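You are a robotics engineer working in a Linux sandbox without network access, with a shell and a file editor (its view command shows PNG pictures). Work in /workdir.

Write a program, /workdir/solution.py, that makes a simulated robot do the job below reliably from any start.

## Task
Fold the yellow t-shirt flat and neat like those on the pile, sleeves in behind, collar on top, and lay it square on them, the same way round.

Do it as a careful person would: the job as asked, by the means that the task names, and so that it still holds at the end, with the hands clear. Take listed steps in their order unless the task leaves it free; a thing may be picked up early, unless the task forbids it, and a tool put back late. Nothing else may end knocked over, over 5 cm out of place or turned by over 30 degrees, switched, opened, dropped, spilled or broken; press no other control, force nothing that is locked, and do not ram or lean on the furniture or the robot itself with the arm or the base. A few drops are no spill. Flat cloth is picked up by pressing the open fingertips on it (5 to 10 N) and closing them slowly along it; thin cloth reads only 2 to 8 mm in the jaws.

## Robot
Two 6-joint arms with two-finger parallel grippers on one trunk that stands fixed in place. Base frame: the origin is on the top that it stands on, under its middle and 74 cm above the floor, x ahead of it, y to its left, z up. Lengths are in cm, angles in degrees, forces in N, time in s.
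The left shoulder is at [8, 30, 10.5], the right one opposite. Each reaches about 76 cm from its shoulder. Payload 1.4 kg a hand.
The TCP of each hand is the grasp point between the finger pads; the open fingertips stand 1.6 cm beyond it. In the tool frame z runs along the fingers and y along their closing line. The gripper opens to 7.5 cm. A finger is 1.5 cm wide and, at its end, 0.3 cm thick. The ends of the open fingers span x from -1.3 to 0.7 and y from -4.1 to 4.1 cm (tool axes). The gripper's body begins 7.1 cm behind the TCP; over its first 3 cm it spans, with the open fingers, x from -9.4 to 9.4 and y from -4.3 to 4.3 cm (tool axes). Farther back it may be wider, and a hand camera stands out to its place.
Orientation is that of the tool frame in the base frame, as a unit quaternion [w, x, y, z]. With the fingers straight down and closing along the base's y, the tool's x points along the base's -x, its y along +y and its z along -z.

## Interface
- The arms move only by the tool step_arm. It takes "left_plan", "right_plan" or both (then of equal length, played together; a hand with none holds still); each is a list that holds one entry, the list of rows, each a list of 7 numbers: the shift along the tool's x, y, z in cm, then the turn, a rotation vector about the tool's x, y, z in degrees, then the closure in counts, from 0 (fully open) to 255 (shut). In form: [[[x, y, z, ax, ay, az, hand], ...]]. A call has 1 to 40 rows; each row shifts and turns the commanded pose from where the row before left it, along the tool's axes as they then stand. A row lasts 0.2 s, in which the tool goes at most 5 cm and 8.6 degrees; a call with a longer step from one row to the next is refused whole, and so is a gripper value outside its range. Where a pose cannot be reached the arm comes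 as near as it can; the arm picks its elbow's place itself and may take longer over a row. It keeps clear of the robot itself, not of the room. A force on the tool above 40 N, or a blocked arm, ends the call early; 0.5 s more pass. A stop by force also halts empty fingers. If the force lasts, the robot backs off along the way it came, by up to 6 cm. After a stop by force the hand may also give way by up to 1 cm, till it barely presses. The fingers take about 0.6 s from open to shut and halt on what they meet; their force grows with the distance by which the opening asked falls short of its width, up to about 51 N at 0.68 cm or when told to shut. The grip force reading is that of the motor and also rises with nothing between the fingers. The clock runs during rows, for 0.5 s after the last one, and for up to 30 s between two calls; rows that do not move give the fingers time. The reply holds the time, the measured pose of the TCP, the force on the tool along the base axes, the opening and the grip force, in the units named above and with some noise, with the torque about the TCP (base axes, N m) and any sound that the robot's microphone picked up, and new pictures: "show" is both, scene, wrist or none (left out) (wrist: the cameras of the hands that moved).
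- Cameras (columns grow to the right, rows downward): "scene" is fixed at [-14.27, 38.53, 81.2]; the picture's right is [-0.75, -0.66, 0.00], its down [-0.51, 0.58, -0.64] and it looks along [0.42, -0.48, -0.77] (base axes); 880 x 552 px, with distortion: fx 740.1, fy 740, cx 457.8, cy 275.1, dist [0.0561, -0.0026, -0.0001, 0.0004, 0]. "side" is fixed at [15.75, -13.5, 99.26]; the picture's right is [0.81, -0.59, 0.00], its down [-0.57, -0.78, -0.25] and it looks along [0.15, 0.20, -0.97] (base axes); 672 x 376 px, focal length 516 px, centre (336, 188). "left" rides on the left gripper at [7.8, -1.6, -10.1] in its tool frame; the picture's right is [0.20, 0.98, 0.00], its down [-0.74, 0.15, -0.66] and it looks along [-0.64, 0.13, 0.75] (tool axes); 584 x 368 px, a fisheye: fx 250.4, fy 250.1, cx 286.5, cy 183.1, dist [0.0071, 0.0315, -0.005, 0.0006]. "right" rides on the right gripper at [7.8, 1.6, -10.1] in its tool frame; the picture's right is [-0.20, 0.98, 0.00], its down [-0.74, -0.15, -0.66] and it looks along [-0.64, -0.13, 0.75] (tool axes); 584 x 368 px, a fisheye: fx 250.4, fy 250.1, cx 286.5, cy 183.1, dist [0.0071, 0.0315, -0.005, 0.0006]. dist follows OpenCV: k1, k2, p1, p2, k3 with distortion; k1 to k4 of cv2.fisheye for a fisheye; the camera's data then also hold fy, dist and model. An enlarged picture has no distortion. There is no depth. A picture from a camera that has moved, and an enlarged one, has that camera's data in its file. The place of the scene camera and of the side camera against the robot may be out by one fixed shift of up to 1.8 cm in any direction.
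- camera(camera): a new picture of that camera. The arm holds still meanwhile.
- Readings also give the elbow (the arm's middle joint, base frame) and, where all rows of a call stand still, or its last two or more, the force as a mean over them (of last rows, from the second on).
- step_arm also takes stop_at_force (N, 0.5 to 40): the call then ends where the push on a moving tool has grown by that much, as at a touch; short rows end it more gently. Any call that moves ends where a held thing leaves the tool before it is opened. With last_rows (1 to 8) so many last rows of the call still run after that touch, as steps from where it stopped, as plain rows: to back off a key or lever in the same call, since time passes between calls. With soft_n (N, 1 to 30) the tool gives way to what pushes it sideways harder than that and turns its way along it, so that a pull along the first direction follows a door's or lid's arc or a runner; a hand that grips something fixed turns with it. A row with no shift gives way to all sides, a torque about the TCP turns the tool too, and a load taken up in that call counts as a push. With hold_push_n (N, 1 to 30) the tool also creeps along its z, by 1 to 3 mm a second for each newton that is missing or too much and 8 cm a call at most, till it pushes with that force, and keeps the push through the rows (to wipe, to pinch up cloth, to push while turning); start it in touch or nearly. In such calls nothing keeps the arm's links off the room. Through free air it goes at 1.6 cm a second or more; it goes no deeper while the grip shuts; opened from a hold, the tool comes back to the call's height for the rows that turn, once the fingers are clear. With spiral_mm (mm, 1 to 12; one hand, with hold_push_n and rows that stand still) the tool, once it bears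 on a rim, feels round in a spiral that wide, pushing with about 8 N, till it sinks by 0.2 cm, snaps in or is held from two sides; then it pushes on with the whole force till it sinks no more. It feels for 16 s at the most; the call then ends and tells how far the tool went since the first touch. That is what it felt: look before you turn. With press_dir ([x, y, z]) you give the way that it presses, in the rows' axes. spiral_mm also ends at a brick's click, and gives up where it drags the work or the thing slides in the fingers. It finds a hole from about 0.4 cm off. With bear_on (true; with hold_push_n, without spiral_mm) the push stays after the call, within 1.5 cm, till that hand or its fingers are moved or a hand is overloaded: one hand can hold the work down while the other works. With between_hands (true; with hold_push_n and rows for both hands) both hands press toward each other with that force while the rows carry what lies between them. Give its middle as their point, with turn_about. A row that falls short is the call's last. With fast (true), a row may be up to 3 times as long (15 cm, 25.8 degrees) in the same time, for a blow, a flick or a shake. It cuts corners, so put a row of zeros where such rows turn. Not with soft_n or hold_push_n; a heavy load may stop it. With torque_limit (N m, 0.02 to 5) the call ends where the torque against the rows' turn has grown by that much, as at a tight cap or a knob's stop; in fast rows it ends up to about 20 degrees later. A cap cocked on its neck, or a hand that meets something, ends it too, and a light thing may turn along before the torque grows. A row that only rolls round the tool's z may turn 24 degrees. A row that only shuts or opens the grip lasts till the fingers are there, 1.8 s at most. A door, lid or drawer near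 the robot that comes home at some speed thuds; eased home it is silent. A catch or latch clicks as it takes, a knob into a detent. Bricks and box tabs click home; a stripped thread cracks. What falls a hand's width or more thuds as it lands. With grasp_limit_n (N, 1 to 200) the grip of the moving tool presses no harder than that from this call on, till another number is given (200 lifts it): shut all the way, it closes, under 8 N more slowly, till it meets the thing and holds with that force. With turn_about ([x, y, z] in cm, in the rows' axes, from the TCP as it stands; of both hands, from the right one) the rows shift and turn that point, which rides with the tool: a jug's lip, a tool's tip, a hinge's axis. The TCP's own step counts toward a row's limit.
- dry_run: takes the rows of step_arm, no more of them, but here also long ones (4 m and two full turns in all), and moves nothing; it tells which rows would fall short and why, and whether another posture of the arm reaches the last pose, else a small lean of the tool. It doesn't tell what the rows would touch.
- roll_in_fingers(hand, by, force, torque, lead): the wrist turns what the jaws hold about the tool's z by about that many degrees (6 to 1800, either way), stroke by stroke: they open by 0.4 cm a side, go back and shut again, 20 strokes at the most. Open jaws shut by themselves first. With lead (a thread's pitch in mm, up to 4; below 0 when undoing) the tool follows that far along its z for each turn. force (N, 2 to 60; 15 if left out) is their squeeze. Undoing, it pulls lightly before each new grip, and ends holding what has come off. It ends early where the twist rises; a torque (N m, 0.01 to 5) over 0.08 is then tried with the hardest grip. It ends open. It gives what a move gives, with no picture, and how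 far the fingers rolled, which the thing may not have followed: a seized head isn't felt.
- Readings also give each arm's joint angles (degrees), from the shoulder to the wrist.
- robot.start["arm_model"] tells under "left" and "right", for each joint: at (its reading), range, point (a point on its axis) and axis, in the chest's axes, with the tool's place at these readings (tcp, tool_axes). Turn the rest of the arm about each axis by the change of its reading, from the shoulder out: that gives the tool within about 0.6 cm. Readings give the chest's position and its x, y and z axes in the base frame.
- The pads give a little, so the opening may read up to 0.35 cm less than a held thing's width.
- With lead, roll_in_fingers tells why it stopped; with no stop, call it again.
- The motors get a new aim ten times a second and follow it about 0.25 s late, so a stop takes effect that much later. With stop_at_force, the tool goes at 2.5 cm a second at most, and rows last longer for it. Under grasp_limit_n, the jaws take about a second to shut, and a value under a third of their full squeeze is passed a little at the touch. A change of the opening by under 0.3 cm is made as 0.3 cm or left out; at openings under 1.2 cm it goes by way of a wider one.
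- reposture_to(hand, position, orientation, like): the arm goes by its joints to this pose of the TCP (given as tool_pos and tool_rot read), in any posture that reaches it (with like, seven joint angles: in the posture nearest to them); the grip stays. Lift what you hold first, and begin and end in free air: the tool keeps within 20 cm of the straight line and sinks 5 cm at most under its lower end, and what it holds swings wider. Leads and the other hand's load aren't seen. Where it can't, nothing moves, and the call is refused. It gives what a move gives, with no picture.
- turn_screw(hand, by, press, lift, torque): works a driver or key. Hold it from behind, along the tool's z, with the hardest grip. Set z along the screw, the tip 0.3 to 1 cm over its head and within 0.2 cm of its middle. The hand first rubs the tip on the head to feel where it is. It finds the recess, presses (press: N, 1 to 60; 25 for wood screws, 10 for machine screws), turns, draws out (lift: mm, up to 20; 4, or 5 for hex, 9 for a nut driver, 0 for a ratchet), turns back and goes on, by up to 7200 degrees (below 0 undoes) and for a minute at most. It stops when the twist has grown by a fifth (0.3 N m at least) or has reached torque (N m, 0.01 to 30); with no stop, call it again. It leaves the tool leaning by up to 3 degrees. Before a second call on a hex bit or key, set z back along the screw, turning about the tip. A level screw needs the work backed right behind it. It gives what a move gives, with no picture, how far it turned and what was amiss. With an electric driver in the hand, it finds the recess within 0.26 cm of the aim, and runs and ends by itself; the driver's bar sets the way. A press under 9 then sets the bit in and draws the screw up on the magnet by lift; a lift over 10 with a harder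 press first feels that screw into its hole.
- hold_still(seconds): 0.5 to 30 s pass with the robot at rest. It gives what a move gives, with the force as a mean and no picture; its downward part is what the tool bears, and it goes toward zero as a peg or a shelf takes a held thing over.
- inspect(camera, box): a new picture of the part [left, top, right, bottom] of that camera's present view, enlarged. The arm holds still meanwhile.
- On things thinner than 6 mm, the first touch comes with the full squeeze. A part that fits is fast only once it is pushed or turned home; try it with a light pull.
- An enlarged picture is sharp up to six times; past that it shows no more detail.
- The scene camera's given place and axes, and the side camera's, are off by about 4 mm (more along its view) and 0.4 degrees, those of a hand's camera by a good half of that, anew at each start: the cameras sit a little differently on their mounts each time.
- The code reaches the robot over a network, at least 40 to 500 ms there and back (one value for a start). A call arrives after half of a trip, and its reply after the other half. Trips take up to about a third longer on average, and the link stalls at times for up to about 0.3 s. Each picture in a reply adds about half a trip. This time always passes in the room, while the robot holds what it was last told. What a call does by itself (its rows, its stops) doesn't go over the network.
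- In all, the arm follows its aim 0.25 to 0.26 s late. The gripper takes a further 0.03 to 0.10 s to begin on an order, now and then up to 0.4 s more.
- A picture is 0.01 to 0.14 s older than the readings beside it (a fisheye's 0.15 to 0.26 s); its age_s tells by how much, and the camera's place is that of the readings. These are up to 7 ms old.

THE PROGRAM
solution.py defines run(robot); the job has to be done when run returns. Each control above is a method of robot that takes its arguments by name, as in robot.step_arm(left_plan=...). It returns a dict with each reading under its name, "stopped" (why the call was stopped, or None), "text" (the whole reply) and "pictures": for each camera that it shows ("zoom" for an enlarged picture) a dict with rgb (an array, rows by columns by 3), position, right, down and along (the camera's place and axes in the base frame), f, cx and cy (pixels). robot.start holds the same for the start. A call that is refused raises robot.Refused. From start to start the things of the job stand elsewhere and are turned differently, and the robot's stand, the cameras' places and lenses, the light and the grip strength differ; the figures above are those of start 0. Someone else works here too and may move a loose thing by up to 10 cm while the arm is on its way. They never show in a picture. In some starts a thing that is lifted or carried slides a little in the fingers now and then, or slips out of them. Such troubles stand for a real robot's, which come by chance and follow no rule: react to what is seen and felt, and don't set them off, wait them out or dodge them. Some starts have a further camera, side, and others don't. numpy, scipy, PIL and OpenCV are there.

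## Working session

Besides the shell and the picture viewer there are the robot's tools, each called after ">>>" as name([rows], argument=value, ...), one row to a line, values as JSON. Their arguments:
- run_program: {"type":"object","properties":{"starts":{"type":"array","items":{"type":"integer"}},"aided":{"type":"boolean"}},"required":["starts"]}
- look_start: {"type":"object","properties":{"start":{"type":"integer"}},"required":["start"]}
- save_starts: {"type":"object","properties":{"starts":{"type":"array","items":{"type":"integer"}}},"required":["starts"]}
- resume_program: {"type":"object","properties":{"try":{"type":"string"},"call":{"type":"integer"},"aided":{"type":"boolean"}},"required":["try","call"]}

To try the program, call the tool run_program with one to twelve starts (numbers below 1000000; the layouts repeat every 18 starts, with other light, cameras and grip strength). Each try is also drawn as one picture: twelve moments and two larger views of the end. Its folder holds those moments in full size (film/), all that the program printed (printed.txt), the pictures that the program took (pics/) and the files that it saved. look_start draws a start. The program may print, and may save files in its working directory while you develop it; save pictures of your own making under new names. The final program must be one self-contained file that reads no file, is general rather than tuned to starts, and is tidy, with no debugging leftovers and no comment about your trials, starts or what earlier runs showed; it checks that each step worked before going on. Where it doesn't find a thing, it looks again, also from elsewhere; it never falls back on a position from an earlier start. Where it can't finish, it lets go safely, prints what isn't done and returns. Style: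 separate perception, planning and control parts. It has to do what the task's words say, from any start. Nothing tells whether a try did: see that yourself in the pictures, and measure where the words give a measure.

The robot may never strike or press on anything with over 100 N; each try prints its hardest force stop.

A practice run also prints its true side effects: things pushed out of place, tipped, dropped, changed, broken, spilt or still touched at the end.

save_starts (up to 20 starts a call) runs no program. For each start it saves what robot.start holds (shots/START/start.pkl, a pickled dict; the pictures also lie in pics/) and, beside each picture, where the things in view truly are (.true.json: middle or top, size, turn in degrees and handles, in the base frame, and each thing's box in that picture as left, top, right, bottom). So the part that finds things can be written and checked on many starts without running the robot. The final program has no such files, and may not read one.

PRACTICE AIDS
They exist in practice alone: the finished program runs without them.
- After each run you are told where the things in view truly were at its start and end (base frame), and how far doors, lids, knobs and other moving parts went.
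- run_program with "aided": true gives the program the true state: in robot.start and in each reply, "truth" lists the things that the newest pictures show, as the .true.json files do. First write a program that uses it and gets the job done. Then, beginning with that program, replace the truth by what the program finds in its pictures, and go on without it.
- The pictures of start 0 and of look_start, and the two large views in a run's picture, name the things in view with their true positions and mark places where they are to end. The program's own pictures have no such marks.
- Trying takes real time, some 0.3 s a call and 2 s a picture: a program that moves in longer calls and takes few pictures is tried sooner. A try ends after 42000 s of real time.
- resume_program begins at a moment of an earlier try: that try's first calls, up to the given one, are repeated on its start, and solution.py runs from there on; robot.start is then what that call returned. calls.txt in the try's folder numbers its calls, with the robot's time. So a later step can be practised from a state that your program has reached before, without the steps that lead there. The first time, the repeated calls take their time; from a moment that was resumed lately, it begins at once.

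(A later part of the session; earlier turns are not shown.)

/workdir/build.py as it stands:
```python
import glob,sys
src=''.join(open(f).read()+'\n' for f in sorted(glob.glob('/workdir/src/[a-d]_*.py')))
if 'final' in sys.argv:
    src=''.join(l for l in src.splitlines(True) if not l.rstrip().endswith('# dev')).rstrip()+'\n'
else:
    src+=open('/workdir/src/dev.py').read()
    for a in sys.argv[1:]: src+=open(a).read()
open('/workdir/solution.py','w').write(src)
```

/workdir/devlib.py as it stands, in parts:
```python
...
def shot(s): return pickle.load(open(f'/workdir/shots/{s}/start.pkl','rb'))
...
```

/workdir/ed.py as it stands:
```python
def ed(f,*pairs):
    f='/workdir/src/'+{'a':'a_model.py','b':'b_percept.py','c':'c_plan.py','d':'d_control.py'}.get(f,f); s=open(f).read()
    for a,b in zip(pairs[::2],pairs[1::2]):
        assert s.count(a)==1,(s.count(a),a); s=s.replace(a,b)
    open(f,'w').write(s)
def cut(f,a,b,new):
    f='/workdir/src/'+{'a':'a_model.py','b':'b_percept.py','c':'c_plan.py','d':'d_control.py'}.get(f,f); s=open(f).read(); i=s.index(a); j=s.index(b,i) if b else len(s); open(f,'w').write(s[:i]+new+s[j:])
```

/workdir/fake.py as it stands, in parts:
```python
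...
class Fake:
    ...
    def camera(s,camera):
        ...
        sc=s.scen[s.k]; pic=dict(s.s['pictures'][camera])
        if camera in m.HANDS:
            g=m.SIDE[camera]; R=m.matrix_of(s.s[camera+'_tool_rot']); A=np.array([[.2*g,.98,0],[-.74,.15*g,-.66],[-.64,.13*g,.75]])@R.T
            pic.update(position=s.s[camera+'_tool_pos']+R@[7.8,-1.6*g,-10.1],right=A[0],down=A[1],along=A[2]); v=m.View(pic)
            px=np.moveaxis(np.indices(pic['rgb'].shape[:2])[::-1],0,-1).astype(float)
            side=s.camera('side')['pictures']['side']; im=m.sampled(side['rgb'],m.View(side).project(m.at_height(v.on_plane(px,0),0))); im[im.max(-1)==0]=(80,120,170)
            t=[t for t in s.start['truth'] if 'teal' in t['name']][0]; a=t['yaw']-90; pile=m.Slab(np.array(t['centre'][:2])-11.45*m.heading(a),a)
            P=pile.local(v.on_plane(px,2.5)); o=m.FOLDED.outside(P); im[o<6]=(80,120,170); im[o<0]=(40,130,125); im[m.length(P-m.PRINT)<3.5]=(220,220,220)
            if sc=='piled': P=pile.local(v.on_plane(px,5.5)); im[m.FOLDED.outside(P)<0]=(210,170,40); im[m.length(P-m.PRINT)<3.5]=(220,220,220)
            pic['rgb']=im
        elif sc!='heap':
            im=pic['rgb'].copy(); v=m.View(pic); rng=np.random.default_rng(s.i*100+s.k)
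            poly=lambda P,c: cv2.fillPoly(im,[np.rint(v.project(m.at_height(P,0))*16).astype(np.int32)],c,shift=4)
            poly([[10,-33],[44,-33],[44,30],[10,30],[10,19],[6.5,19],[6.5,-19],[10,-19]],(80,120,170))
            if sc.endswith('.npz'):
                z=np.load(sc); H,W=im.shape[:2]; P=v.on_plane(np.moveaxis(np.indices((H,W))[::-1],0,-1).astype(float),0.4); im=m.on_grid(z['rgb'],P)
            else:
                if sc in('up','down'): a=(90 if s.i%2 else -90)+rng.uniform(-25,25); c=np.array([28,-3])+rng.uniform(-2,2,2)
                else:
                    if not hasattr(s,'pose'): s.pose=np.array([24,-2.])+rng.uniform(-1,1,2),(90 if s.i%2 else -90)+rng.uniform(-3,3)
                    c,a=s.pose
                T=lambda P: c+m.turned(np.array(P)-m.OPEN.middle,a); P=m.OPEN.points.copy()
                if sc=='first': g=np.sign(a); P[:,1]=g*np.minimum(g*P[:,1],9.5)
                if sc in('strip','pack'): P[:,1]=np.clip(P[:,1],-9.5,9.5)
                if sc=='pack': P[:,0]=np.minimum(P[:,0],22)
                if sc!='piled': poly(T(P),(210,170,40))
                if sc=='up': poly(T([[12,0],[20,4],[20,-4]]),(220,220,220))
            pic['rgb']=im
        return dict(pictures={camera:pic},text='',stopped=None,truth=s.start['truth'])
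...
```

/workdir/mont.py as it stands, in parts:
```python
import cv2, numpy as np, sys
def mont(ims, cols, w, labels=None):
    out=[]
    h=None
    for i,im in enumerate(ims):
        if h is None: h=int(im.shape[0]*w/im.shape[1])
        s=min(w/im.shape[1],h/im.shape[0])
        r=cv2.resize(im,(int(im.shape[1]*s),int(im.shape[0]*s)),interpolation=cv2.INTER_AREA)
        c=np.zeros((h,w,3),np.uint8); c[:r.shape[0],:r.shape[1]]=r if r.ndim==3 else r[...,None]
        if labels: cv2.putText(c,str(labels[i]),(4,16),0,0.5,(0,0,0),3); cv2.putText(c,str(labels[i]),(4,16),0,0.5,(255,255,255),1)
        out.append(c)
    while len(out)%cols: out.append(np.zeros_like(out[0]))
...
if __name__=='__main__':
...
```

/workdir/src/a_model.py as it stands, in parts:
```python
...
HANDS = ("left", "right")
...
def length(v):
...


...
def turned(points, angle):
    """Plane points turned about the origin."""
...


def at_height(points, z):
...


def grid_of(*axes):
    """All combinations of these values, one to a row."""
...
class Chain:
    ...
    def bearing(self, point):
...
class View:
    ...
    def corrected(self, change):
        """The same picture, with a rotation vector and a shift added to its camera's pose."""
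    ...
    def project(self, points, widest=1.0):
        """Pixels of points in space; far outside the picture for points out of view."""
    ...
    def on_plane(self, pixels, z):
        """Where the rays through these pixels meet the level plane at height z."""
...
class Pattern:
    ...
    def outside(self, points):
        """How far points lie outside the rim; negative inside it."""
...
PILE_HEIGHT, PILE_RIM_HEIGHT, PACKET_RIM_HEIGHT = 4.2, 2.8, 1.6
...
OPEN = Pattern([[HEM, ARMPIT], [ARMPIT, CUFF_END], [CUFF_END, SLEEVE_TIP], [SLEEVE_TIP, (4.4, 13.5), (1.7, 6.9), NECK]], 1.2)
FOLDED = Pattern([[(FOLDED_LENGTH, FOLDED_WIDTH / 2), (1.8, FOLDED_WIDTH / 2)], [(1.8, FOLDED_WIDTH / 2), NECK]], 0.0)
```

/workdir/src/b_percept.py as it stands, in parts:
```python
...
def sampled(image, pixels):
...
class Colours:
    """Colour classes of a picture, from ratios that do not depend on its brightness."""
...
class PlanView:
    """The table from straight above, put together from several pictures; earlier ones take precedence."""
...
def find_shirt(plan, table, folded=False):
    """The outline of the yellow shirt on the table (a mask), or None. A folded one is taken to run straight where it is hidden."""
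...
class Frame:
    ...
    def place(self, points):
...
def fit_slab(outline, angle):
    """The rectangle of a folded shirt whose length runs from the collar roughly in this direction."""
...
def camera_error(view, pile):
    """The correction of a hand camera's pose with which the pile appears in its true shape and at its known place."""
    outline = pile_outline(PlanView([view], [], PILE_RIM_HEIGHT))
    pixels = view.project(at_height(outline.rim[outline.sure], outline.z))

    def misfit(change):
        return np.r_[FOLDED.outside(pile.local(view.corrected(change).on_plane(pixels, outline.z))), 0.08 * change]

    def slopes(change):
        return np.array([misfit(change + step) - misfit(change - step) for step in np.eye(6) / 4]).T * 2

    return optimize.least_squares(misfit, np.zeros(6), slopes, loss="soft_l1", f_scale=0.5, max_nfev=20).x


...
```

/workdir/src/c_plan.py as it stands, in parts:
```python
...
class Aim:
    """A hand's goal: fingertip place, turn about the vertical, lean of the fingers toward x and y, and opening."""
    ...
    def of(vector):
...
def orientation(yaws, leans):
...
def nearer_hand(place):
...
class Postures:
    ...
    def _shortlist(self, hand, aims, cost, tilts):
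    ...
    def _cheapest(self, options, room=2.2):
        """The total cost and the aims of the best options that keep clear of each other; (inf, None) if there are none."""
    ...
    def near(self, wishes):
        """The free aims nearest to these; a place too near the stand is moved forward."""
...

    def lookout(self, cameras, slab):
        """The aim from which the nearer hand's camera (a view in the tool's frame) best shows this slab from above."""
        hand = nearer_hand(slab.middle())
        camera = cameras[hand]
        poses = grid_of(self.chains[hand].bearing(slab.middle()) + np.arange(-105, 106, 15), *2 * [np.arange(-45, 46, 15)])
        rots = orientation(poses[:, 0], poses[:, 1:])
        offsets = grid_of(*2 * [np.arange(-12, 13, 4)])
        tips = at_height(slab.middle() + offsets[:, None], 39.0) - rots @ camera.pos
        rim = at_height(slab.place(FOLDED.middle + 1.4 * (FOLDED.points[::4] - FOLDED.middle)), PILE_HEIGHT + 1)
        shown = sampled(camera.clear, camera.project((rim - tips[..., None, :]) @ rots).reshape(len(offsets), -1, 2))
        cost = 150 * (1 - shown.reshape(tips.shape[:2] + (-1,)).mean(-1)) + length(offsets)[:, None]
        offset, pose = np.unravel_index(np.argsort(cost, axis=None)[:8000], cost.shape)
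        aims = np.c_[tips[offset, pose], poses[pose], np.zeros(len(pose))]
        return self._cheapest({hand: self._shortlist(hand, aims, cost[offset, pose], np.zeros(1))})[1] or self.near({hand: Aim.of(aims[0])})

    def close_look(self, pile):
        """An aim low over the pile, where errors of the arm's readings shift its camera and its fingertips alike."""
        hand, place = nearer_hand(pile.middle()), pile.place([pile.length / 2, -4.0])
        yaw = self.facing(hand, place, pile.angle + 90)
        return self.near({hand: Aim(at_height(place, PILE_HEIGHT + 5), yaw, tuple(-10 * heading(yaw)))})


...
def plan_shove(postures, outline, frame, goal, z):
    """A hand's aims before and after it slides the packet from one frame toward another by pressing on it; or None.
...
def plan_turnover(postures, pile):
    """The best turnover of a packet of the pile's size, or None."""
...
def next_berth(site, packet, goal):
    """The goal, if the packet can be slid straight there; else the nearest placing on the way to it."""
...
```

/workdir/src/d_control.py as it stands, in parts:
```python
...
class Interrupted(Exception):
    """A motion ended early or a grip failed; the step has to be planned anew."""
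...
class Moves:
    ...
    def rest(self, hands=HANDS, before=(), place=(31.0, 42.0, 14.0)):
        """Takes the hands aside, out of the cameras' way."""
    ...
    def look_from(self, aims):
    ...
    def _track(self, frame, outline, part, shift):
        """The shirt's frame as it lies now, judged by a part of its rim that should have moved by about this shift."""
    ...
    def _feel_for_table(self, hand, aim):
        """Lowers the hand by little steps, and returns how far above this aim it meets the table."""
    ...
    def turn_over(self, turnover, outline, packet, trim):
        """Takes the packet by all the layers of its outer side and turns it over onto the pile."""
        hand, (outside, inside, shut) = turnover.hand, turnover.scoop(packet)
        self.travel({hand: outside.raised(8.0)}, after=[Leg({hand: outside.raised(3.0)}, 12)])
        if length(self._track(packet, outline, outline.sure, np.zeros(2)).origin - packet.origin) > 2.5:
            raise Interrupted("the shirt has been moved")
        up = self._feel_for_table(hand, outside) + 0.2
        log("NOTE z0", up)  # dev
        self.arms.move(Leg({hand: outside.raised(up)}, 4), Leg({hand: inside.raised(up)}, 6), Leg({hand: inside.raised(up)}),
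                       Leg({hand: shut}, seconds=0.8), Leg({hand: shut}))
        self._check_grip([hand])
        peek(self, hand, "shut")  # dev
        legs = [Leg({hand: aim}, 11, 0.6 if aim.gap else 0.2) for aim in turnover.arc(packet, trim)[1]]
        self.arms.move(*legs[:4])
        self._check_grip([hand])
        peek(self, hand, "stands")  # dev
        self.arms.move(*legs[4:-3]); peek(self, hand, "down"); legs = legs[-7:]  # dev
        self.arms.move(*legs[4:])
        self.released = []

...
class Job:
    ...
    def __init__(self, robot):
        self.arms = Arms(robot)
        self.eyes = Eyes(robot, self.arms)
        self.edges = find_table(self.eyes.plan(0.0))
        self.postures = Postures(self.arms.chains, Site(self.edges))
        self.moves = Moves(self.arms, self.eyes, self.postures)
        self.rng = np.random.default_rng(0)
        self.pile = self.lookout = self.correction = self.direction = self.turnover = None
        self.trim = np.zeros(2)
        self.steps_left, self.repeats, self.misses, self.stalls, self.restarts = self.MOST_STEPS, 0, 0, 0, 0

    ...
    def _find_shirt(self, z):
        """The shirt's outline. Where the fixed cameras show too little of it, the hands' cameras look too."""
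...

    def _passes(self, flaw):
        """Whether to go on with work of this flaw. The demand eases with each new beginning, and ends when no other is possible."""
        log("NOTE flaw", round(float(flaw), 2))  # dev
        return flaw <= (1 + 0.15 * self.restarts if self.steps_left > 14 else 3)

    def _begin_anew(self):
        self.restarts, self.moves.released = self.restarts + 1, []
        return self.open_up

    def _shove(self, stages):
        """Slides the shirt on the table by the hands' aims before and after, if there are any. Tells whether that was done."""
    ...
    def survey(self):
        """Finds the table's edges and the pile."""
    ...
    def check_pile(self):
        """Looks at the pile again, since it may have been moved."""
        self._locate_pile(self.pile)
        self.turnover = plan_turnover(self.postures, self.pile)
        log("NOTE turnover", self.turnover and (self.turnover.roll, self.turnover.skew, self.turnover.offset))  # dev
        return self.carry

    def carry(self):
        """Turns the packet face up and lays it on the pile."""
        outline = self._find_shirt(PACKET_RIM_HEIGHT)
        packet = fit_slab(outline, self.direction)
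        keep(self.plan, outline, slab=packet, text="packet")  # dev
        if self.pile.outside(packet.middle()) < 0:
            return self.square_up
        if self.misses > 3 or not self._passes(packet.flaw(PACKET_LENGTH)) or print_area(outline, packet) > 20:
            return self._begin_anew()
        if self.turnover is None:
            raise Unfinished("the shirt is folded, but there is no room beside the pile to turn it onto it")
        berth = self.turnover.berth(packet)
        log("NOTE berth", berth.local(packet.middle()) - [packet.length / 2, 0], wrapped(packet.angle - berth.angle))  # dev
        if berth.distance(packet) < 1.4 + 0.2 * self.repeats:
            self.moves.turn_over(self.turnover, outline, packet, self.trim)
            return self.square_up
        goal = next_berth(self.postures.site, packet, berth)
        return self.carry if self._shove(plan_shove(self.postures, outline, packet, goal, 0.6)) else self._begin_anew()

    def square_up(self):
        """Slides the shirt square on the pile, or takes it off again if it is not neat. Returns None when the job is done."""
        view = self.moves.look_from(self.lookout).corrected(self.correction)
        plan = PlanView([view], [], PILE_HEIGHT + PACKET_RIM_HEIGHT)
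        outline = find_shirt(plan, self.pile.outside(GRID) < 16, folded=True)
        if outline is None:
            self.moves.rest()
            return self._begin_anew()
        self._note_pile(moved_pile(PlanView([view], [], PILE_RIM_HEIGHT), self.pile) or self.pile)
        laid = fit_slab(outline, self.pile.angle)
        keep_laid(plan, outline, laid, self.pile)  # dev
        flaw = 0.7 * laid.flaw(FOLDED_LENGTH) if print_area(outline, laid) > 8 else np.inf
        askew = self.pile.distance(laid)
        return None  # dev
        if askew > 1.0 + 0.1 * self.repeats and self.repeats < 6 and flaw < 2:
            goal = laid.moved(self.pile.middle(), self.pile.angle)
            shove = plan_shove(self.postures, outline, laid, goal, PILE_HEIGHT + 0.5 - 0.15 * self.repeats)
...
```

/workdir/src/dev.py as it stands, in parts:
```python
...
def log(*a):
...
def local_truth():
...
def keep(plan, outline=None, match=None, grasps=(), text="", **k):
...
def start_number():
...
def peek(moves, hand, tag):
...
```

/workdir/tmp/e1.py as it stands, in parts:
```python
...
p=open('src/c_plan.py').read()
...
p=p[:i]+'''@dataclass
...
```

```bash
cd /workdir && cat > exp/first.py <<'E'

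def first_step(job):
    job.survey(); job.direction = 90.0 if start_number() % 2 else -90.0
    return job.fold_far_side
E
python build.py exp/first.py && for i in 2 5 7 3 4 6 8 10 11 12 14 15 16 17; do echo == $i; timeout 280 python fake.py $i first,strip,pack,piled 2>&1 | tail -20; grep -E "STEP|TROUBLE" tmp/fake_start$i/log.txt | head -20| tr '\n' ' '; echo; done
```

```text
== 2
shove left [20. 12. -0.] [11. 11. -0.] 7
shove right [ 18. -15.  -0.] [ 13. -16.   0.] 7
shove left [21. 11. -0.] [38. 15. -1.] -24
shove right [ 23. -16.  -0.] [ 29. -11.  -0.] -24
shove left [35. 15. -1.] [25. 27. -0.] 97
shove left [28. 24. -0.] [27. 35. -0.] 8
STEP fold_far_side 7.2 STEP fold_far_side 14.8 STEP fold_hem 25.4 STEP fold_hem 33.8 STEP check_pile 45.4 STEP carry 53.0 STEP carry 61.4 STEP carry 68.4 STEP square_up 89.0 
== 5
shove left [17. 12. -0.] [13. 16.  0.] -5
shove right [ 17. -15.  -0.] [ 11. -11.  -0.] -5
shove left [23. 16. -0.] [29. 11. -0.] 24
shove right [ 21. -11.  -0.] [ 38. -15.  -1.] 24
shove left [ 31. -13.  -1.] [24. 27. -0.] -97
shove left [22. 25.  0.] [23. 36. -0.] -28
STEP fold_far_side 7.2 STEP fold_far_side 14.8 STEP fold_hem 25.2 STEP fold_hem 33.6 STEP check_pile 45.2 STEP carry 51.4 STEP carry 62.6 STEP carry 70.8 STEP square_up 91.6 
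== 7
shove left [17. 11. -0.] [13. 16.  0.] -7
shove right [ 18. -16.  -0.] [ 11. -11.  -0.] -7
shove left [23. 16. -0.] [29. 11. -0.] 24
shove right [ 21. -11.  -0.] [ 38. -15.  -1.] 24
shove right [ 31. -14.  -0.] [22. 17. -1.] -97
t 67.6 left STAND [19. 19. -0.] 0.4
shove left [19. 15. -0.] [21. 24.  0.] -47
shove left [22. 21. -0.] [22. 24.  0.] 0
STEP fold_far_side 9.2 STEP fold_far_side 16.8 STEP fold_hem 27.4 STEP fold_hem 35.8 STEP check_pile 47.6 STEP carry 53.8 STEP carry 64.4 STEP carry 72.2 STEP carry 79.4 STEP square_up 100.6 
== 3
shove left [18. 12. -0.] [13. 16.  0.] -4
shove right [ 18. -15.  -0.] [ 11. -11.  -0.] -4
shove left [23. 16. -0.] [29. 11. -0.] 24
shove right [ 21. -11.  -0.] [ 38. -15.  -1.] 24
shove left [ 31. -13.  -1.] [35. 30. -0.] -90
shove left [34. 28. -0.] [35. 35. -0.] 1
Not done: the yellow shirt was not found on the table.
STEP fold_far_side 7.6 STEP fold_far_side 15.2 STEP fold_hem 25.8 STEP fold_hem 34.2 STEP check_pile 45.8 STEP carry 52.8 STEP carry 64.0 STEP carry 70.6 STEP open_up 70.6 STEP open_up 81.4 
== 4
shove left [26. 11. -0.] [38. 15. -1.] -23
shove right [ 27. -16.  -0.] [ 29. -11.  -0.] -23
shove left [34. 15. -1.] [19. 18. -0.] 86
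shove left [21. 18. -0.] [21. 23.  0.] 0
STEP fold_far_side 6.4 STEP fold_hem 17.2 STEP fold_hem 25.2 STEP check_pile 36.8 STEP carry 42.2 STEP carry 51.2 STEP carry 58.6 STEP square_up 78.4 
== 6
shove left [27. 10. -0.] [38. 15. -1.] -22
shove right [ 28. -17.  -0.] [ 29. -11.  -0.] -22
shove left [35. 14. -1.] [29. 25. -0.] 97
shove left [32. 24. -0.] [32. 31. -0.] 42
shove left [30. 30. -0.] [30. 33. -0.] 0
Not done: the yellow shirt was not found on the table.
STEP fold_far_side 8.0 STEP fold_hem 18.6 STEP fold_hem 26.6 STEP check_pile 38.2 STEP carry 45.2 STEP carry 54.0 STEP carry 61.0 STEP carry 67.6 TROUBLE the shirt has been moved STEP carry 72.2 TROUBLE the shirt has been moved STEP carry 76.8 TROUBLE the shirt has been moved STEP carry 81.4 TROUBLE the shirt has been moved STEP carry 86.0 STEP open_up 86.0 STEP open_up 97.4 
== 8
shove left [27. 10. -0.] [38. 15. -1.] -20
shove right [ 27. -17.  -0.] [ 29. -10.  -0.] -20
shove left [34. 12. -1.] [38. 24. -1.] 97
shove left [39. 23. -1.] [39. 30. -1.] 43
shove left [37. 29. -1.] [37. 32. -1.] 1
STEP fold_far_side 9.0 STEP fold_hem 19.8 STEP fold_hem 27.8 STEP check_pile 39.6 STEP carry 46.2 STEP carry 55.2 STEP carry 62.6 STEP carry 69.2 STEP square_up 89.0 
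== 10
shove left [18. 12. -0.] [11. 11. -0.] 4
shove right [ 18. -15.  -0.] [ 13. -16.   0.] 4
shove left [21. 11. -0.] [38. 15. -1.] -24
shove right [ 23. -16.  -0.] [ 29. -11.  -0.] -24
shove left [34. 15. -1.] [24. 17. -0.] 97
shove left [27. 16. -0.] [27. 25. -0.] 23
scenarios used up
STEP fold_far_side 7.0 STEP fold_far_side 14.4 STEP fold_hem 24.8 STEP fold_hem 33.2 STEP check_pile 44.8 STEP carry 51.0 STEP carry 60.2 STEP carry 67.4 STEP open_up 67.4 STEP open_up 78.6 STEP open_up 93.2 
== 11
shove left [16. 10. -0.] [13. 15.  0.] -5
shove right [ 17. -17.   0.] [ 11. -12.  -0.] -5
shove left [23. 15. -0.] [29. 11. -0.] 24
shove right [ 21. -12.  -0.] [ 38. -15.  -1.] 24
shove right [ 31. -14.  -0.] [27.  6. -1.] -97
shove left [26.  3. -1.] [27. 14. -0.] -19
STEP fold_far_side 8.6 STEP fold_far_side 16.2 STEP fold_hem 26.8 STEP fold_hem 35.2 STEP check_pile 46.8 STEP carry 52.6 STEP carry 62.2 STEP carry 70.0 STEP square_up 89.8 
== 12
shove left [16. 11. -0.] [11. 11. -0.] 3
shove right [ 17. -16.  -0.] [ 13. -16.   0.] 3
shove left [22. 11. -0.] [38. 15. -1.] -24
shove right [ 23. -16.  -0.] [ 29. -11.  -0.] -24
shove left [34. 14. -1.] [23. 30.  0.] 97
scenarios used up
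STEP fold_far_side 7.2 STEP fold_far_side 14.6 STEP fold_hem 25.0 STEP fold_hem 33.4 STEP check_pile 45.0 STEP carry 51.2 STEP carry 60.0 STEP open_up 60.0 STEP open_up 71.0 STEP open_up 88.8 
== 14
shove left [18. 12. -0.] [16. 11. -0.] 7
shove right [ 17. -15.  -0.] [ 17. -16.  -0.] 7
shove left [26. 11. -0.] [38. 15. -1.] -24
shove right [ 27. -16.  -0.] [ 29. -11.  -0.] -24
shove left [36. 15. -1.] [24. 23. -0.] 97
shove left [27. 19. -0.] [28. 28. -0.] 34
shove left [25. 27. -0.] [26. 30. -0.] 0
STEP fold_far_side 7.2 STEP fold_far_side 14.6 STEP fold_hem 25.4 STEP fold_hem 33.4 STEP check_pile 45.0 STEP carry 51.6 STEP carry 60.6 STEP carry 67.8 STEP carry 74.4 STEP square_up 94.2 
== 15
shove left [17. 10. -0.] [13. 16.  0.] -4
shove right [ 17. -17.   0.] [ 11. -11.  -0.] -4
shove left [23. 16. -0.] [29. 11. -0.] 24
shove right [ 21. -11.  -0.] [ 38. -15.  -1.] 24
shove left [ 31. -13.  -1.] [28. 20. -0.] -97
shove left [27. 18. -0.] [27. 28. -0.] -10
STEP fold_far_side 7.2 STEP fold_far_side 14.8 STEP fold_hem 25.4 STEP fold_hem 33.8 STEP check_pile 45.4 STEP carry 53.4 STEP carry 64.0 STEP carry 71.4 STEP square_up 91.2 
== 16
shove left [17. 13. -0.] [16. 11. -0.] 6
shove right [ 17. -14.  -0.] [ 18. -16.  -0.] 6
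shove left [26. 11. -0.] [38. 13. -1.] -24
shove right [ 28. -16.  -0.] [ 29. -13.  -0.] -24
shove left [32. 13. -1.] [24.  8. -0.] 97
shove left [26.  9. -0.] [28. 17. -0.] 14
STEP fold_far_side 7.2 STEP fold_far_side 14.6 STEP fold_hem 25.4 STEP fold_hem 33.4 STEP check_pile 45.0 STEP carry 51.2 STEP carry 60.4 STEP carry 68.0 STEP square_up 87.8 
== 17
shove left [17. 11. -0.] [13. 16.  0.] -4
shove right [ 17. -16.  -0.] [ 11. -11.  -0.] -4
shove left [23. 16. -0.] [29. 11. -0.] 24
shove right [ 21. -11.  -0.] [ 38. -15.  -1.] 24
shove left [ 31. -13.  -1.] [33. 31. -0.] -93
shove left [33. 27. -0.] [33. 36. -0.] 0
Not done: the yellow shirt was not found on the table.
STEP fold_far_side 7.6 STEP fold_far_side 15.2 STEP fold_hem 25.8 STEP fold_hem 34.2 STEP check_pile 45.8 STEP carry 52.8 STEP carry 64.2 STEP carry 71.0 STEP open_up 71.0 STEP open_up 81.6 
```

```bash
cd /workdir && for i in 3 6 10 12 17; do grep -E "packet|track" tmp/fake_start$i/log.txt | grep "==" | tail -3; done; python mont.py tmp/a.jpg 3 500 $(for i in 3 6 10 12 17 0; do n=$(grep -E "== s.. packet" tmp/fake_start$i/log.txt | tail -1 | cut -c4-6); echo tmp/fake_start$i/$n.jpg; done); python - <<'E'
exec(open('/workdir/devlib.py').read())
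for i in list(range(22))+[27,45,100,101,102,103,1000,1001,1002,5003,77777,123456]:
    st=shot(i); print(i,{n:np.round(p['position']).tolist() for n,p in st['pictures'].items() if n not in HANDS})
E
```

```text
== s11 packet []
== s12 packet []
== s13 packet []
== s19 packet []
== s20 track [ 3.  -1.4] 0.1 for [0. 0.] []
== s21 packet []
== s11 packet []
== s12 packet []
== s13 packet []
== s08 track [ 0. -0.] -0.0 for [-0.7 -2.1] []
== s11 packet []
== s12 packet []
== s11 packet []
== s12 packet []
== s13 packet []
0 {'scene': [-14.0, 39.0, 81.0], 'side': [16.0, -14.0, 99.0]}
1 {'scene': [2.0, -66.0, 65.0], 'side': [4.0, 1.0, 100.0]}
2 {'scene': [13.0, -53.0, 82.0], 'side': [32.0, 4.0, 101.0]}
3 {'scene': [66.0, 11.0, 85.0], 'side': [7.0, 16.0, 100.0]}
4 {'scene': [28.0, -50.0, 84.0], 'side': [17.0, 8.0, 101.0]}
5 {'scene': [-23.0, 59.0, 60.0], 'side': [9.0, -1.0, 102.0]}
6 {'scene': [93.0, -67.0, 79.0], 'side': [0.0, -5.0, 98.0]}
7 {'scene': [9.0, -53.0, 82.0], 'side': [3.0, 14.0, 99.0]}
8 {'scene': [-14.0, -56.0, 69.0], 'side': [10.0, 4.0, 101.0]}
9 {'scene': [23.0, 47.0, 87.0], 'side': [28.0, 11.0, 136.0]}
10 {'scene': [-18.0, -53.0, 73.0], 'side': [13.0, 8.0, 103.0]}
11 {'scene': [3.0, 63.0, 72.0], 'side': [2.0, -0.0, 102.0]}
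12 {'scene': [14.0, -83.0, 102.0], 'side': [11.0, 18.0, 100.0]}
13 {'scene': [12.0, -51.0, 82.0], 'side': [16.0, 13.0, 136.0]}
14 {'scene': [76.0, 7.0, 77.0], 'side': [17.0, -12.0, 100.0]}
15 {'scene': [68.0, 9.0, 84.0], 'side': [5.0, 10.0, 101.0]}
16 {'scene': [-5.0, -54.0, 76.0], 'side': [-9.0, 6.0, 96.0]}
17 {'scene': [6.0, -65.0, 68.0], 'side': [15.0, -10.0, 102.0]}
18 {'scene': [-23.0, 42.0, 73.0], 'side': [21.0, -12.0, 100.0]}
19 {'scene': [-4.0, -59.0, 72.0], 'side': [25.0, 18.0, 99.0]}
20 {'scene': [5.0, -60.0, 74.0], 'side': [27.0, 17.0, 100.0]}
21 {'scene': [4.0, 47.0, 86.0], 'side': [21.0, -13.0, 101.0]}
27 {'scene': [15.0, 49.0, 86.0], 'side': [26.0, -13.0, 101.0]}
45 {'scene': [13.0, 58.0, 78.0], 'side': [-6.0, 4.0, 99.0]}
100 {'scene': [-17.0, -56.0, 71.0], 'side': [38.0, -4.0, 100.0]}
101 {'scene': [7.0, 79.0, 107.0], 'side': [26.0, 5.0, 103.0]}
102 {'scene': [16.0, -73.0, 111.0], 'side': [20.0, 6.0, 102.0]}
103 {'scene': [12.0, -51.0, 83.0], 'side': [27.0, 5.0, 101.0]}
1000 {'scene': [83.0, 1.0, 68.0], 'side': [-8.0, -1.0, 100.0]}
1001 {'scene': [14.0, 77.0, 109.0], 'side': [9.0, 13.0, 102.0]}
1002 {'scene': [-24.0, 41.0, 77.0], 'side': [30.0, -1.0, 101.0]}
5003 {'scene': [8.0, 53.0, 82.0], 'side': [34.0, 2.0, 101.0]}
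77777 {'scene': [79.0, 4.0, 74.0], 'side': [10.0, 15.0, 101.0]}
123456 {'scene': [21.0, -50.0, 85.0], 'side': [20.0, 19.0, 100.0]}
```

View /workdir/tmp/a.jpg

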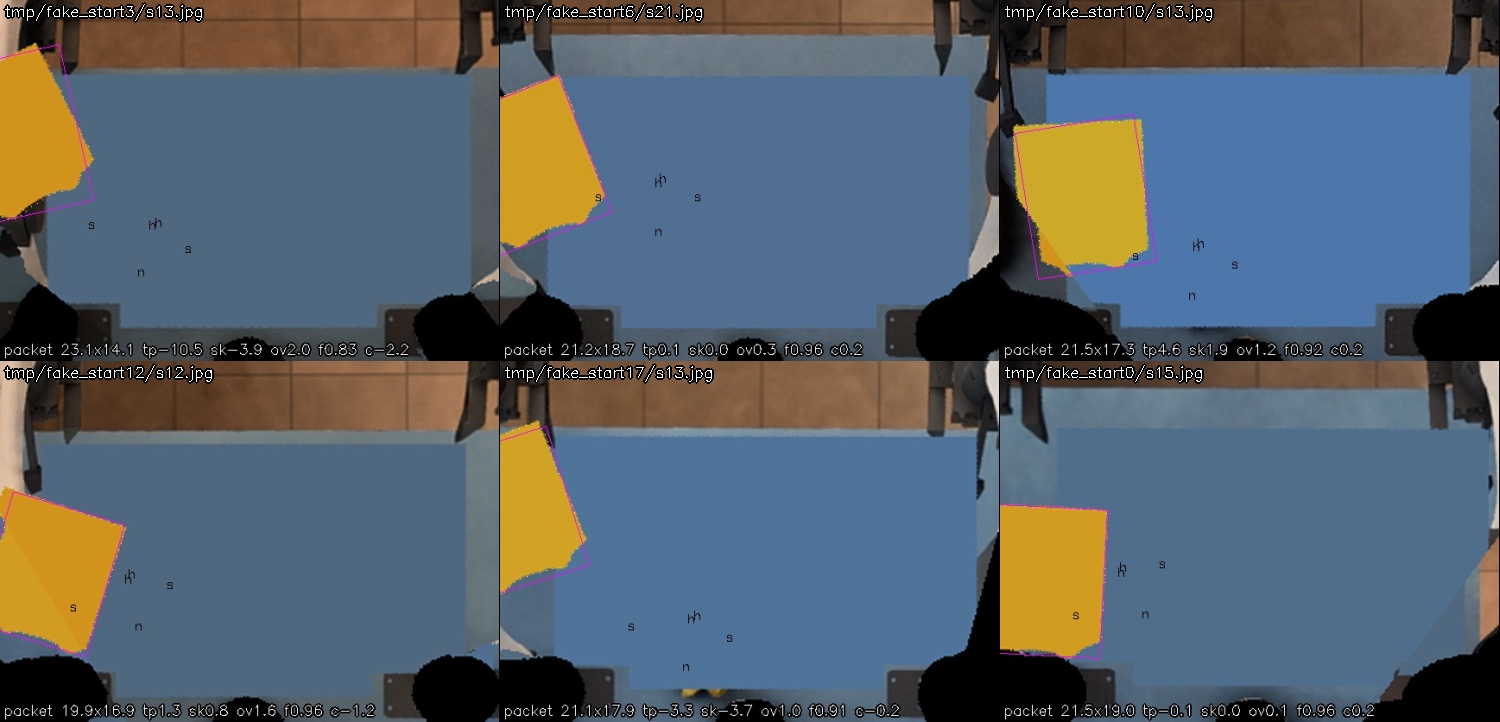

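```bash
cd /workdir && ls runs | tail -8; ls runs/035_start47 runs/035_start47/pics; grep -E "== h|picture" runs/035_start47/log.txt | tail -40; cat exp/page.py | head -80
```

```text
031_start53
032_start47
033_start47
034_start47
035_start47
036_start47
037_start47
038_start47
runs/035_start47:
calls.txt
film
film.png
h01.jpg
h02.jpg
h03.jpg
h04.jpg
h05.jpg
h06.jpg
h07.jpg
log.txt
pics
printed.txt
s01.jpg
s01.npz
s02.jpg
s02.npz
s03.jpg
s03.npz
s04.jpg
s04.npz
s05.jpg
s05.npz
s06.jpg
s06.npz
solution.py

runs/035_start47/pics:
126_side.json
126_side.png
127_scene.json
127_scene.png
128_left.json
128_left.png
129_right.json
129_right.png
130_side.json
130_side.png
131_scene.json
131_scene.png
132_side.json
132_side.png
133_scene.json
133_scene.png
135_left.json
135_left.png
137_left.json
137_left.png
139_side.json
139_side.png
140_scene.json
140_scene.png
144_side.json
144_side.png
145_scene.json
145_scene.png
149_side.json
149_side.png
150_scene.json
150_scene.png
159_zoom.json
159_zoom.png
160_left.json
160_left.png
162_zoom.json
162_zoom.png
163_left.json
163_left.png
165_zoom.json
165_zoom.png
166_left.json
166_left.png
168_zoom.json
168_zoom.png
169_left.json
169_left.png
171_zoom.json
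171_zoom.png
172_left.json
172_left.png
174_zoom.json
174_zoom.png
175_left.json
175_left.png
177_zoom.json
177_zoom.png
178_left.json
178_left.png
182_left.json
182_left.png
      picture 1 left t=None
      picture 2 right t=None
      picture 3 side t=None
      picture 4 scene t=None
      picture 5 side t=None
      picture 6 scene t=None
      picture 7 left t=None
      picture 8 left t=None
      picture 9 side t=None
      picture 10 scene t=None
      picture 11 side t=None
      picture 12 scene t=None
      picture 13 side t=None
      picture 14 scene t=None
== h 1 shut tip [27.5 10.   2.3]
== h 2 y -22 tip [28.1 12.6  5.8]
== h 3 y -16 tip [28.1 19.4 10.6]
== h 4 y -9.5 tip [27.6 25.9 11. ]
== h 5 y -3 tip [27.1 32.5  9.4]
== h 6 y 2 tip [26.6 36.9  6.9]
== h 7 y 5 tip [26.5 39.5  6.1]
      picture 15 left t=None

def across(job, hand, slab, y, z, slant, gap=0.0, q=0):
    return Aim(at_height(slab.place([slab.length / 2, y]), z), job.postures.facing(hand, slab.middle(), slab.angle + q), tuple(slant * heading(slab.angle + 90)), gap)
def bring_beside(job, space=1.5):
    for _ in range(4):
        outline, packet = packet_now(job)
        goal = packet.moved(job.pile.place([job.pile.length / 2, -(job.pile.width + packet.width) / 2 - space]), job.pile.angle)
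        log("off", goal.local(packet.middle()) - [packet.length / 2, 0], wrapped(packet.angle - goal.angle))
        if length(goal.middle() - packet.middle()) < 1.5 and abs(wrapped(goal.angle - packet.angle)) < 5 or _ == 3: return outline, packet
        job._shove(plan_shove(job.postures, outline, packet, goal, 0.6))
def side_grab(job, hand, packet, depth, slants=(45, 40, 35, 30, 25, 20, 15, 10), up=None):
    for slant in slants:
        def aim(d, z, gap=0.0):
            ahead, u = gap / 2 * heading(slant)
            return across(job, hand, packet, -packet.width / 2 + d + ahead, z + u, slant, gap)
        out, ins, shut = aim(-2.5, 0, gap=7.5), aim(depth, 0, gap=7.5), aim(depth, 2)
        if job.postures.strain(hand, [out, out.raised(3), ins, shut], True) < 20: break
    log("slant", slant)
    job.moves.travel({hand: out.raised(7.0)}, after=[Leg({hand: out.raised(3.0)}, 12)])
    if up is None: up = job.moves._feel_for_table(hand, out) + 0.2; log("up", up)
    job.arms.move(Leg({hand: out.raised(up)}, 4), Leg({hand: ins.raised(up)}, 6), Leg({hand: ins.raised(up)}), Leg({hand: shut}, seconds=0.8), Leg({hand: shut}))
    return slant
def look_pile(job):
    view = job.moves.look_from(job.lookout).corrected(job.correction)
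    plan = PlanView([view], [], PILE_HEIGHT + PACKET_RIM_HEIGHT)
    outline = find_shirt(plan, job.pile.outside(GRID) < 16, folded=True); laid = fit_slab(outline, job.pile.angle)
    keep_laid(plan, outline, laid, job.pile); return outline, laid
def e3(job):
    hand = "left"; job._locate_pile(job.pile); pile = job.pile
    def M(a, v=12, s=0.2):
        log("tilt", orient(job.arms.chains[hand], a.vector()[None])[1]); job.arms.move(Leg({hand: a}, v, s))
    S = lambda tag: snap(job, hand, tag, cams=("side", "left"), dz=-3)
    outline, packet = bring_beside(job)
    slant = side_grab(job, hand, packet, 5.5); S("shut")
    for y, z, s in ((-22, 6, 15), (-16, 10.5, 0), (-9.5, 11, -10), (-3, 9.5, -20), (2, 7, -25), (5, 5.7, -25)):
        M(across(job, hand, pile, y, z, s)); S(f"y {y}")
    job.arms.move(*(Leg({hand: across(job, hand, pile, y, z, s, 5.0)}, 12, 0.6) for y, z, s in ((9, 6.6, -20), (14, 7.2, -15), (14, 13, 0))))
    look_pile(job)
    raise Unfinished("exp")
Job.exp = e3
def sgrab(job, hand, packet, side, q, depth=6.5, up=None, dx=0.0, slants=(45, 40, 35, 30, 25, 20)):
    packet = replace(packet, origin=packet.place([dx, 0]))
    for slant in slants:
        def aim(d, z, gap=0.0, slant=slant):
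            ahead, u = gap / 2 * heading(slant)
            return across(job, hand, packet, side * (packet.width / 2 - d - ahead), z + u, -side * slant, gap, q)
        out, ins, shut = aim(-2.5, 0, gap=7.5), aim(depth, 0, gap=7.5), aim(depth, 2)
        if job.postures.strain(hand, [out, out.raised(3), ins, shut], True) < 20: break
    log("slant", slant, job.postures.strains(hand, [out, out.raised(3), ins, shut], True))
    job.moves.travel({hand: out.raised(7.0)}, after=[Leg({hand: out.raised(3.0)}, 12)])
    if up is None: up = job.moves._feel_for_table(hand, out) + 0.2; log("up", up)
    job.arms.move(Leg({hand: out.raised(up)}, 4), Leg({hand: ins.raised(up)}, 6), Leg({hand: ins.raised(up)}), Leg({hand: shut}, seconds=0.8), Leg({hand: shut}))
    return aim

def nudge(job, hand, start, end, force=5.0):
    A = job.arms
    job.moves.travel({hand: start.raised(8)}, after=[Leg({hand: start.raised(2.5)}, 15)])
    for up in np.arange(1.2, -2.5, -0.4):
        A.move(Leg({hand: start.raised(up)}, 4)); F = A.reading[hand + "_wrist_force"]; log("feel", round(up, 1), A.tip(hand), F)
        if F[2] > force or A.tip(hand)[2] - A.aim[hand].pos[2] > 1.6: break
    p0 = A.tip(hand); want = p0 + end.pos - start.pos; aim = end.raised(up)
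    A.move(Leg({hand: aim}, 8, abs(end.yaw - start.yaw) / 35 + 0.4)); log("dragged", A.tip(hand) - p0, "of", end.pos - start.pos, A.reading[hand + "_wrist_force"])
    miss = at_height(want - A.tip(hand), 0.0); aim = aim.to(aim.pos + miss)
    A.move(Leg({hand: aim}, 8)); log("dragged", A.tip(hand) - p0, A.reading[hand + "_wrist_force"])
    snap(job, hand, "drag", cams=("left",))
    A.move(Leg({hand: aim.to(at_height(want, aim.pos[2] + 2))}, 10), Leg({hand: aim.to(at_height(want, aim.pos[2] + 8))}, 20))
def nudge_to(job, hand, laid, goal, spot, q=0, force=5.0):
    P = job.postures; yaw = P.facing(hand, laid.middle(), laid.angle + q)
    nudge(job, hand, Aim(at_height(laid.place(spot), 4.8), yaw, gap=7.5), Aim(at_height(goal.place(spot), 4.8), yaw + wrapped(goal.angle - laid.angle), gap=7.5), force)
```

```bash
cd /workdir && cat > tmp/e1.py <<'E'
from ed import *
cut('c','    def lookout(self, cameras, slab):','    def close_look(self, pile):','''    def lookout(self, cameras, *slabs):
        """The aim from which the camera (a view in the tool's frame) of the hand nearer to the first slab best shows them all from above."""
        hand, middle = nearer_hand(slabs[0].middle()), np.mean([slab.middle() for slab in slabs], 0)
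        camera = cameras[hand]
        poses = grid_of(self.chains[hand].bearing(middle) + np.arange(-105, 106, 15), *2 * [np.arange(-45, 46, 15)])
        rots = orientation(poses[:, 0], poses[:, 1:])
        offsets = grid_of(*2 * [np.arange(-12, 13, 4)])
        tips = at_height(middle + offsets[:, None], 39.0) - rots @ camera.pos
        rim = at_height(np.concatenate([slab.place(FOLDED.middle + 1.4 * (FOLDED.points[::4] - FOLDED.middle)) for slab in slabs]), PILE_HEIGHT + 1)
        shown = sampled(camera.clear, camera.project((rim - tips[..., None, :]) @ rots).reshape(-1, len(rim), 2))
        cost = 150 * len(slabs) * (1 - shown.reshape(tips.shape[:2] + (-1,)).mean(-1)) + length(offsets)[:, None]
        offset, pose = np.unravel_index(np.argsort(cost, axis=None)[:8000], cost.shape)
        aims = np.c_[tips[offset, pose], poses[pose], np.zeros(len(pose))]
        return self._cheapest({hand: self._shortlist(hand, aims, cost[offset, pose], np.zeros(1))})[1] or self.near({hand: Aim.of(aims[0])})

''')
ed('c',"shown = sampled(camera.clear, camera.project((rim - tips[..., None, :]) @ rots).reshape(-1, len(rim), 2))","shown = np.array([sampled(camera.clear, camera.project((rim - row[:, None]) @ rots)) for row in tips])",
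 "(1 - shown.reshape(tips.shape[:2] + (-1,)).mean(-1))","(1 - shown.mean(-1))")
ed('d','''    def _passes(self, flaw):''','''    def _find_packet(self):
        """The packet's outline. Once it has been slid toward the pile, that comes from a picture which shows both."""
        if self.beside:
            view = self.moves.look_from(self.postures.lookout(self.eyes.on_hands, self.pile, self.beside))
            change = camera_error(view, self.pile)
            log("NOTE berth correction", change)  # dev
            plan = PlanView([view.corrected(change)], [], PACKET_RIM_HEIGHT)
            outline = find_shirt(plan, self.postures.site.table, folded=True)
            self.plan = plan  # dev
            if outline and outline.sure.mean() > 0.7:
                return outline
            self.moves.rest()
        return self._find_shirt(PACKET_RIM_HEIGHT)

    def _passes(self, flaw):''',
'''        outline = self._find_shirt(PACKET_RIM_HEIGHT)
        packet = fit_slab(outline, self.direction)
        keep(self.plan, outline, slab=packet, text="packet")  # dev''','''        outline = self._find_packet()
        packet = fit_slab(outline, self.direction)
        self.direction = packet.angle
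        keep(self.plan, outline, slab=packet, text="packet", also=self.pile, box=(2, 54, round(packet.middle()[1]) - 36, round(packet.middle()[1]) + 36)); local_truth()  # dev''',
'''        goal = next_berth(self.postures.site, packet, berth)
        return self.carry if self._shove(plan_shove(self.postures, outline, packet, goal, 0.6)) else self._begin_anew()''','''        self.beside = next_berth(self.postures.site, packet, berth)
        return self.carry if self._shove(plan_shove(self.postures, outline, packet, self.beside, 0.6)) else self._begin_anew()''',
"self.turnover = plan_turnover(self.postures, self.pile)","self.turnover, self.beside = plan_turnover(self.postures, self.pile), None",
"self.direction = self.turnover = None","self.direction = self.turnover = self.beside = None",
'''        self.restarts, self.moves.released = self.restarts + 1, []
''','''        self.restarts, self.moves.released = self.restarts + 1, []
        self.moves.rest()
''',
'''        if length(self._track(packet, outline, outline.sure, np.zeros(2)).origin - packet.origin) > 2.5:
            raise Interrupted("the shirt has been moved")
        up = self._feel_for_table(hand, outside) + 0.2
''','''        log("NOTE packet", [*packet.origin, packet.angle, packet.length, packet.width, turnover.way]); peek(self, hand, "before")  # dev
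        up = self._feel_for_table(hand, outside) + 0.2
''')
ed('b','''    pixels = view.project(at_height(outline.rim[outline.sure], outline.z))
''','''    if outline is None:
        return np.zeros(6)
    pixels = view.project(at_height(outline.rim[outline.sure], outline.z))
''')
E
PYTHONPATH=. python tmp/e1.py; python - <<'E'
s=open('/workdir/fake.py').read()
s=s.replace("            if sc=='piled': P=","            if sc=='pack':\n                c,a=s.pose; Q=m.turned(v.on_plane(px,1.6)-c,-a)+m.OPEN.middle; y=m.Colours(im).warm; im[y]=(80,120,170); im[(m.FOLDED.outside(Q)<0)&(Q[...,0]<22.3)]=(210,170,40)\n            if sc=='piled': P=")
open('/workdir/fake.py','w').write(s)
E
python build.py exp/first.py && for i in 3 6 10 12 17 7 9 13; do echo == $i; timeout 280 python fake.py $i first,strip,pack,piled 2>&1 | tail -20; grep -E "STEP|TROUBLE" tmp/fake_start$i/log.txt | head -20| tr '\n' ' '; echo; done;  python mont.py tmp/a.jpg 4 400 $(for i in 3 6 10 12 17 7 9 13; do n=$(grep -E "== s.. packet" tmp/fake_start$i/log.txt | tail -1 | cut -c4-6); echo tmp/fake_start$i/$n.jpg; done)
```

```text
== 3
shove left [18. 12. -0.] [13. 16.  0.] -4
shove right [ 18. -15.  -0.] [ 11. -11.  -0.] -4
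shove left [23. 16. -0.] [29. 11. -0.] 24
shove right [ 21. -11.  -0.] [ 38. -15.  -1.] 24
shove left [ 31. -13.  -1.] [35. 30. -0.] -90
shove left [34. 28. -0.] [34. 35. -0.] 2
Not done: the yellow shirt was not found on the table.
STEP fold_far_side 7.6 STEP fold_far_side 15.2 STEP fold_hem 25.8 STEP fold_hem 34.2 STEP check_pile 45.8 STEP carry 52.8 STEP carry 64.0 STEP carry 74.0 STEP open_up 78.8 STEP open_up 89.6 
== 6
shove left [27. 10. -0.] [38. 15. -1.] -22
shove right [ 28. -17.  -0.] [ 29. -11.  -0.] -22
shove left [35. 14. -1.] [29. 25. -0.] 97
shove left [34. 24. -0.] [33. 32. -0.] 43
shove left [30. 30. -0.] [30. 32. -0.] 0
STEP fold_far_side 8.0 STEP fold_hem 18.6 STEP fold_hem 26.6 STEP check_pile 38.2 STEP carry 45.2 STEP carry 54.0 STEP carry 63.6 STEP carry 74.0 STEP square_up 97.0 
== 10
shove left [18. 12. -0.] [11. 11. -0.] 4
shove right [ 18. -15.  -0.] [ 13. -16.   0.] 4
shove left [21. 11. -0.] [38. 15. -1.] -24
shove right [ 23. -16.  -0.] [ 29. -11.  -0.] -24
shove left [34. 15. -1.] [24. 17. -0.] 97
shove left [27. 16. -0.] [27. 25. -0.] 23
STEP fold_far_side 7.0 STEP fold_far_side 14.4 STEP fold_hem 24.8 STEP fold_hem 33.2 STEP check_pile 44.8 STEP carry 51.0 STEP carry 60.2 STEP carry 71.4 STEP square_up 94.4 
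== 12
shove left [16. 11. -0.] [11. 11. -0.] 3
shove right [ 17. -16.  -0.] [ 13. -16.   0.] 3
shove left [22. 11. -0.] [38. 15. -1.] -24
shove right [ 23. -16.  -0.] [ 29. -11.  -0.] -24
shove left [34. 14. -1.] [23. 30.  0.] 97
shove left [26. 31. -0.] [22. 39. -0.] 30
STEP fold_far_side 7.2 STEP fold_far_side 14.6 STEP fold_hem 25.0 STEP fold_hem 33.4 STEP check_pile 45.0 STEP carry 51.2 STEP carry 60.0 STEP carry 71.4 STEP square_up 95.2 
== 17
shove left [17. 11. -0.] [13. 16.  0.] -4
shove right [ 17. -16.  -0.] [ 11. -11.  -0.] -4
shove left [23. 16. -0.] [29. 11. -0.] 24
shove right [ 21. -11.  -0.] [ 38. -15.  -1.] 24
shove left [ 31. -13.  -1.] [33. 31. -0.] -93
shove left [33. 29. -0.] [33. 36. -0.] 0
STEP fold_far_side 7.6 STEP fold_far_side 15.2 STEP fold_hem 25.8 STEP fold_hem 34.2 STEP check_pile 45.8 STEP carry 52.8 STEP carry 64.2 STEP carry 74.2 STEP square_up 97.4 
== 7
shove left [17. 11. -0.] [13. 16.  0.] -7
shove right [ 18. -16.  -0.] [ 11. -11.  -0.] -7
shove left [23. 16. -0.] [29. 11. -0.] 24
shove right [ 21. -11.  -0.] [ 38. -15.  -1.] 24
shove right [ 31. -14.  -0.] [22. 17. -1.] -97
t 71.6 left STAND [19. 19. -0.] 0.4
shove left [19. 15. -0.] [21. 24.  0.] -47
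shove left [23. 21. -0.] [22. 24.  0.] 0
STEP fold_far_side 9.2 STEP fold_far_side 16.8 STEP fold_hem 27.4 STEP fold_hem 35.8 STEP check_pile 47.6 STEP carry 53.8 STEP carry 64.4 STEP carry 76.2 STEP carry 85.6 STEP square_up 110.8 
== 9
shove left [26. 12. -0.] [29. 10. -0.] 18
shove right [ 27. -15.  -0.] [ 38. -15.  -1.] 18
shove right [ 32. -13.  -1.] [ 27. -35.  -0.] 82
shove right [ 28. -32.  -0.] [ 22. -33.   0.] 0
STEP fold_far_side 10.2 STEP fold_hem 21.0 STEP fold_hem 28.8 STEP check_pile 40.8 STEP carry 47.0 STEP carry 55.4 STEP carry 67.6 STEP square_up 93.6 
== 13
shove left [18. 10. -0.] [18. 12. -0.] -7
shove right [ 19. -17.  -0.] [ 16. -15.  -0.] -7
shove left [28. 12. -0.] [29. 10. -0.] 24
shove right [ 26. -15.  -0.] [ 38. -15.  -1.] 24
shove left [ 31. -13.  -1.] [38. 12. -1.] -96
shove left [37.  9. -1.] [38. 17. -1.] 0
STEP fold_far_side 7.4 STEP fold_far_side 14.8 STEP fold_hem 25.4 STEP fold_hem 33.2 STEP check_pile 45.0 STEP carry 52.8 STEP carry 62.6 STEP carry 73.6 STEP square_up 96.0 
```

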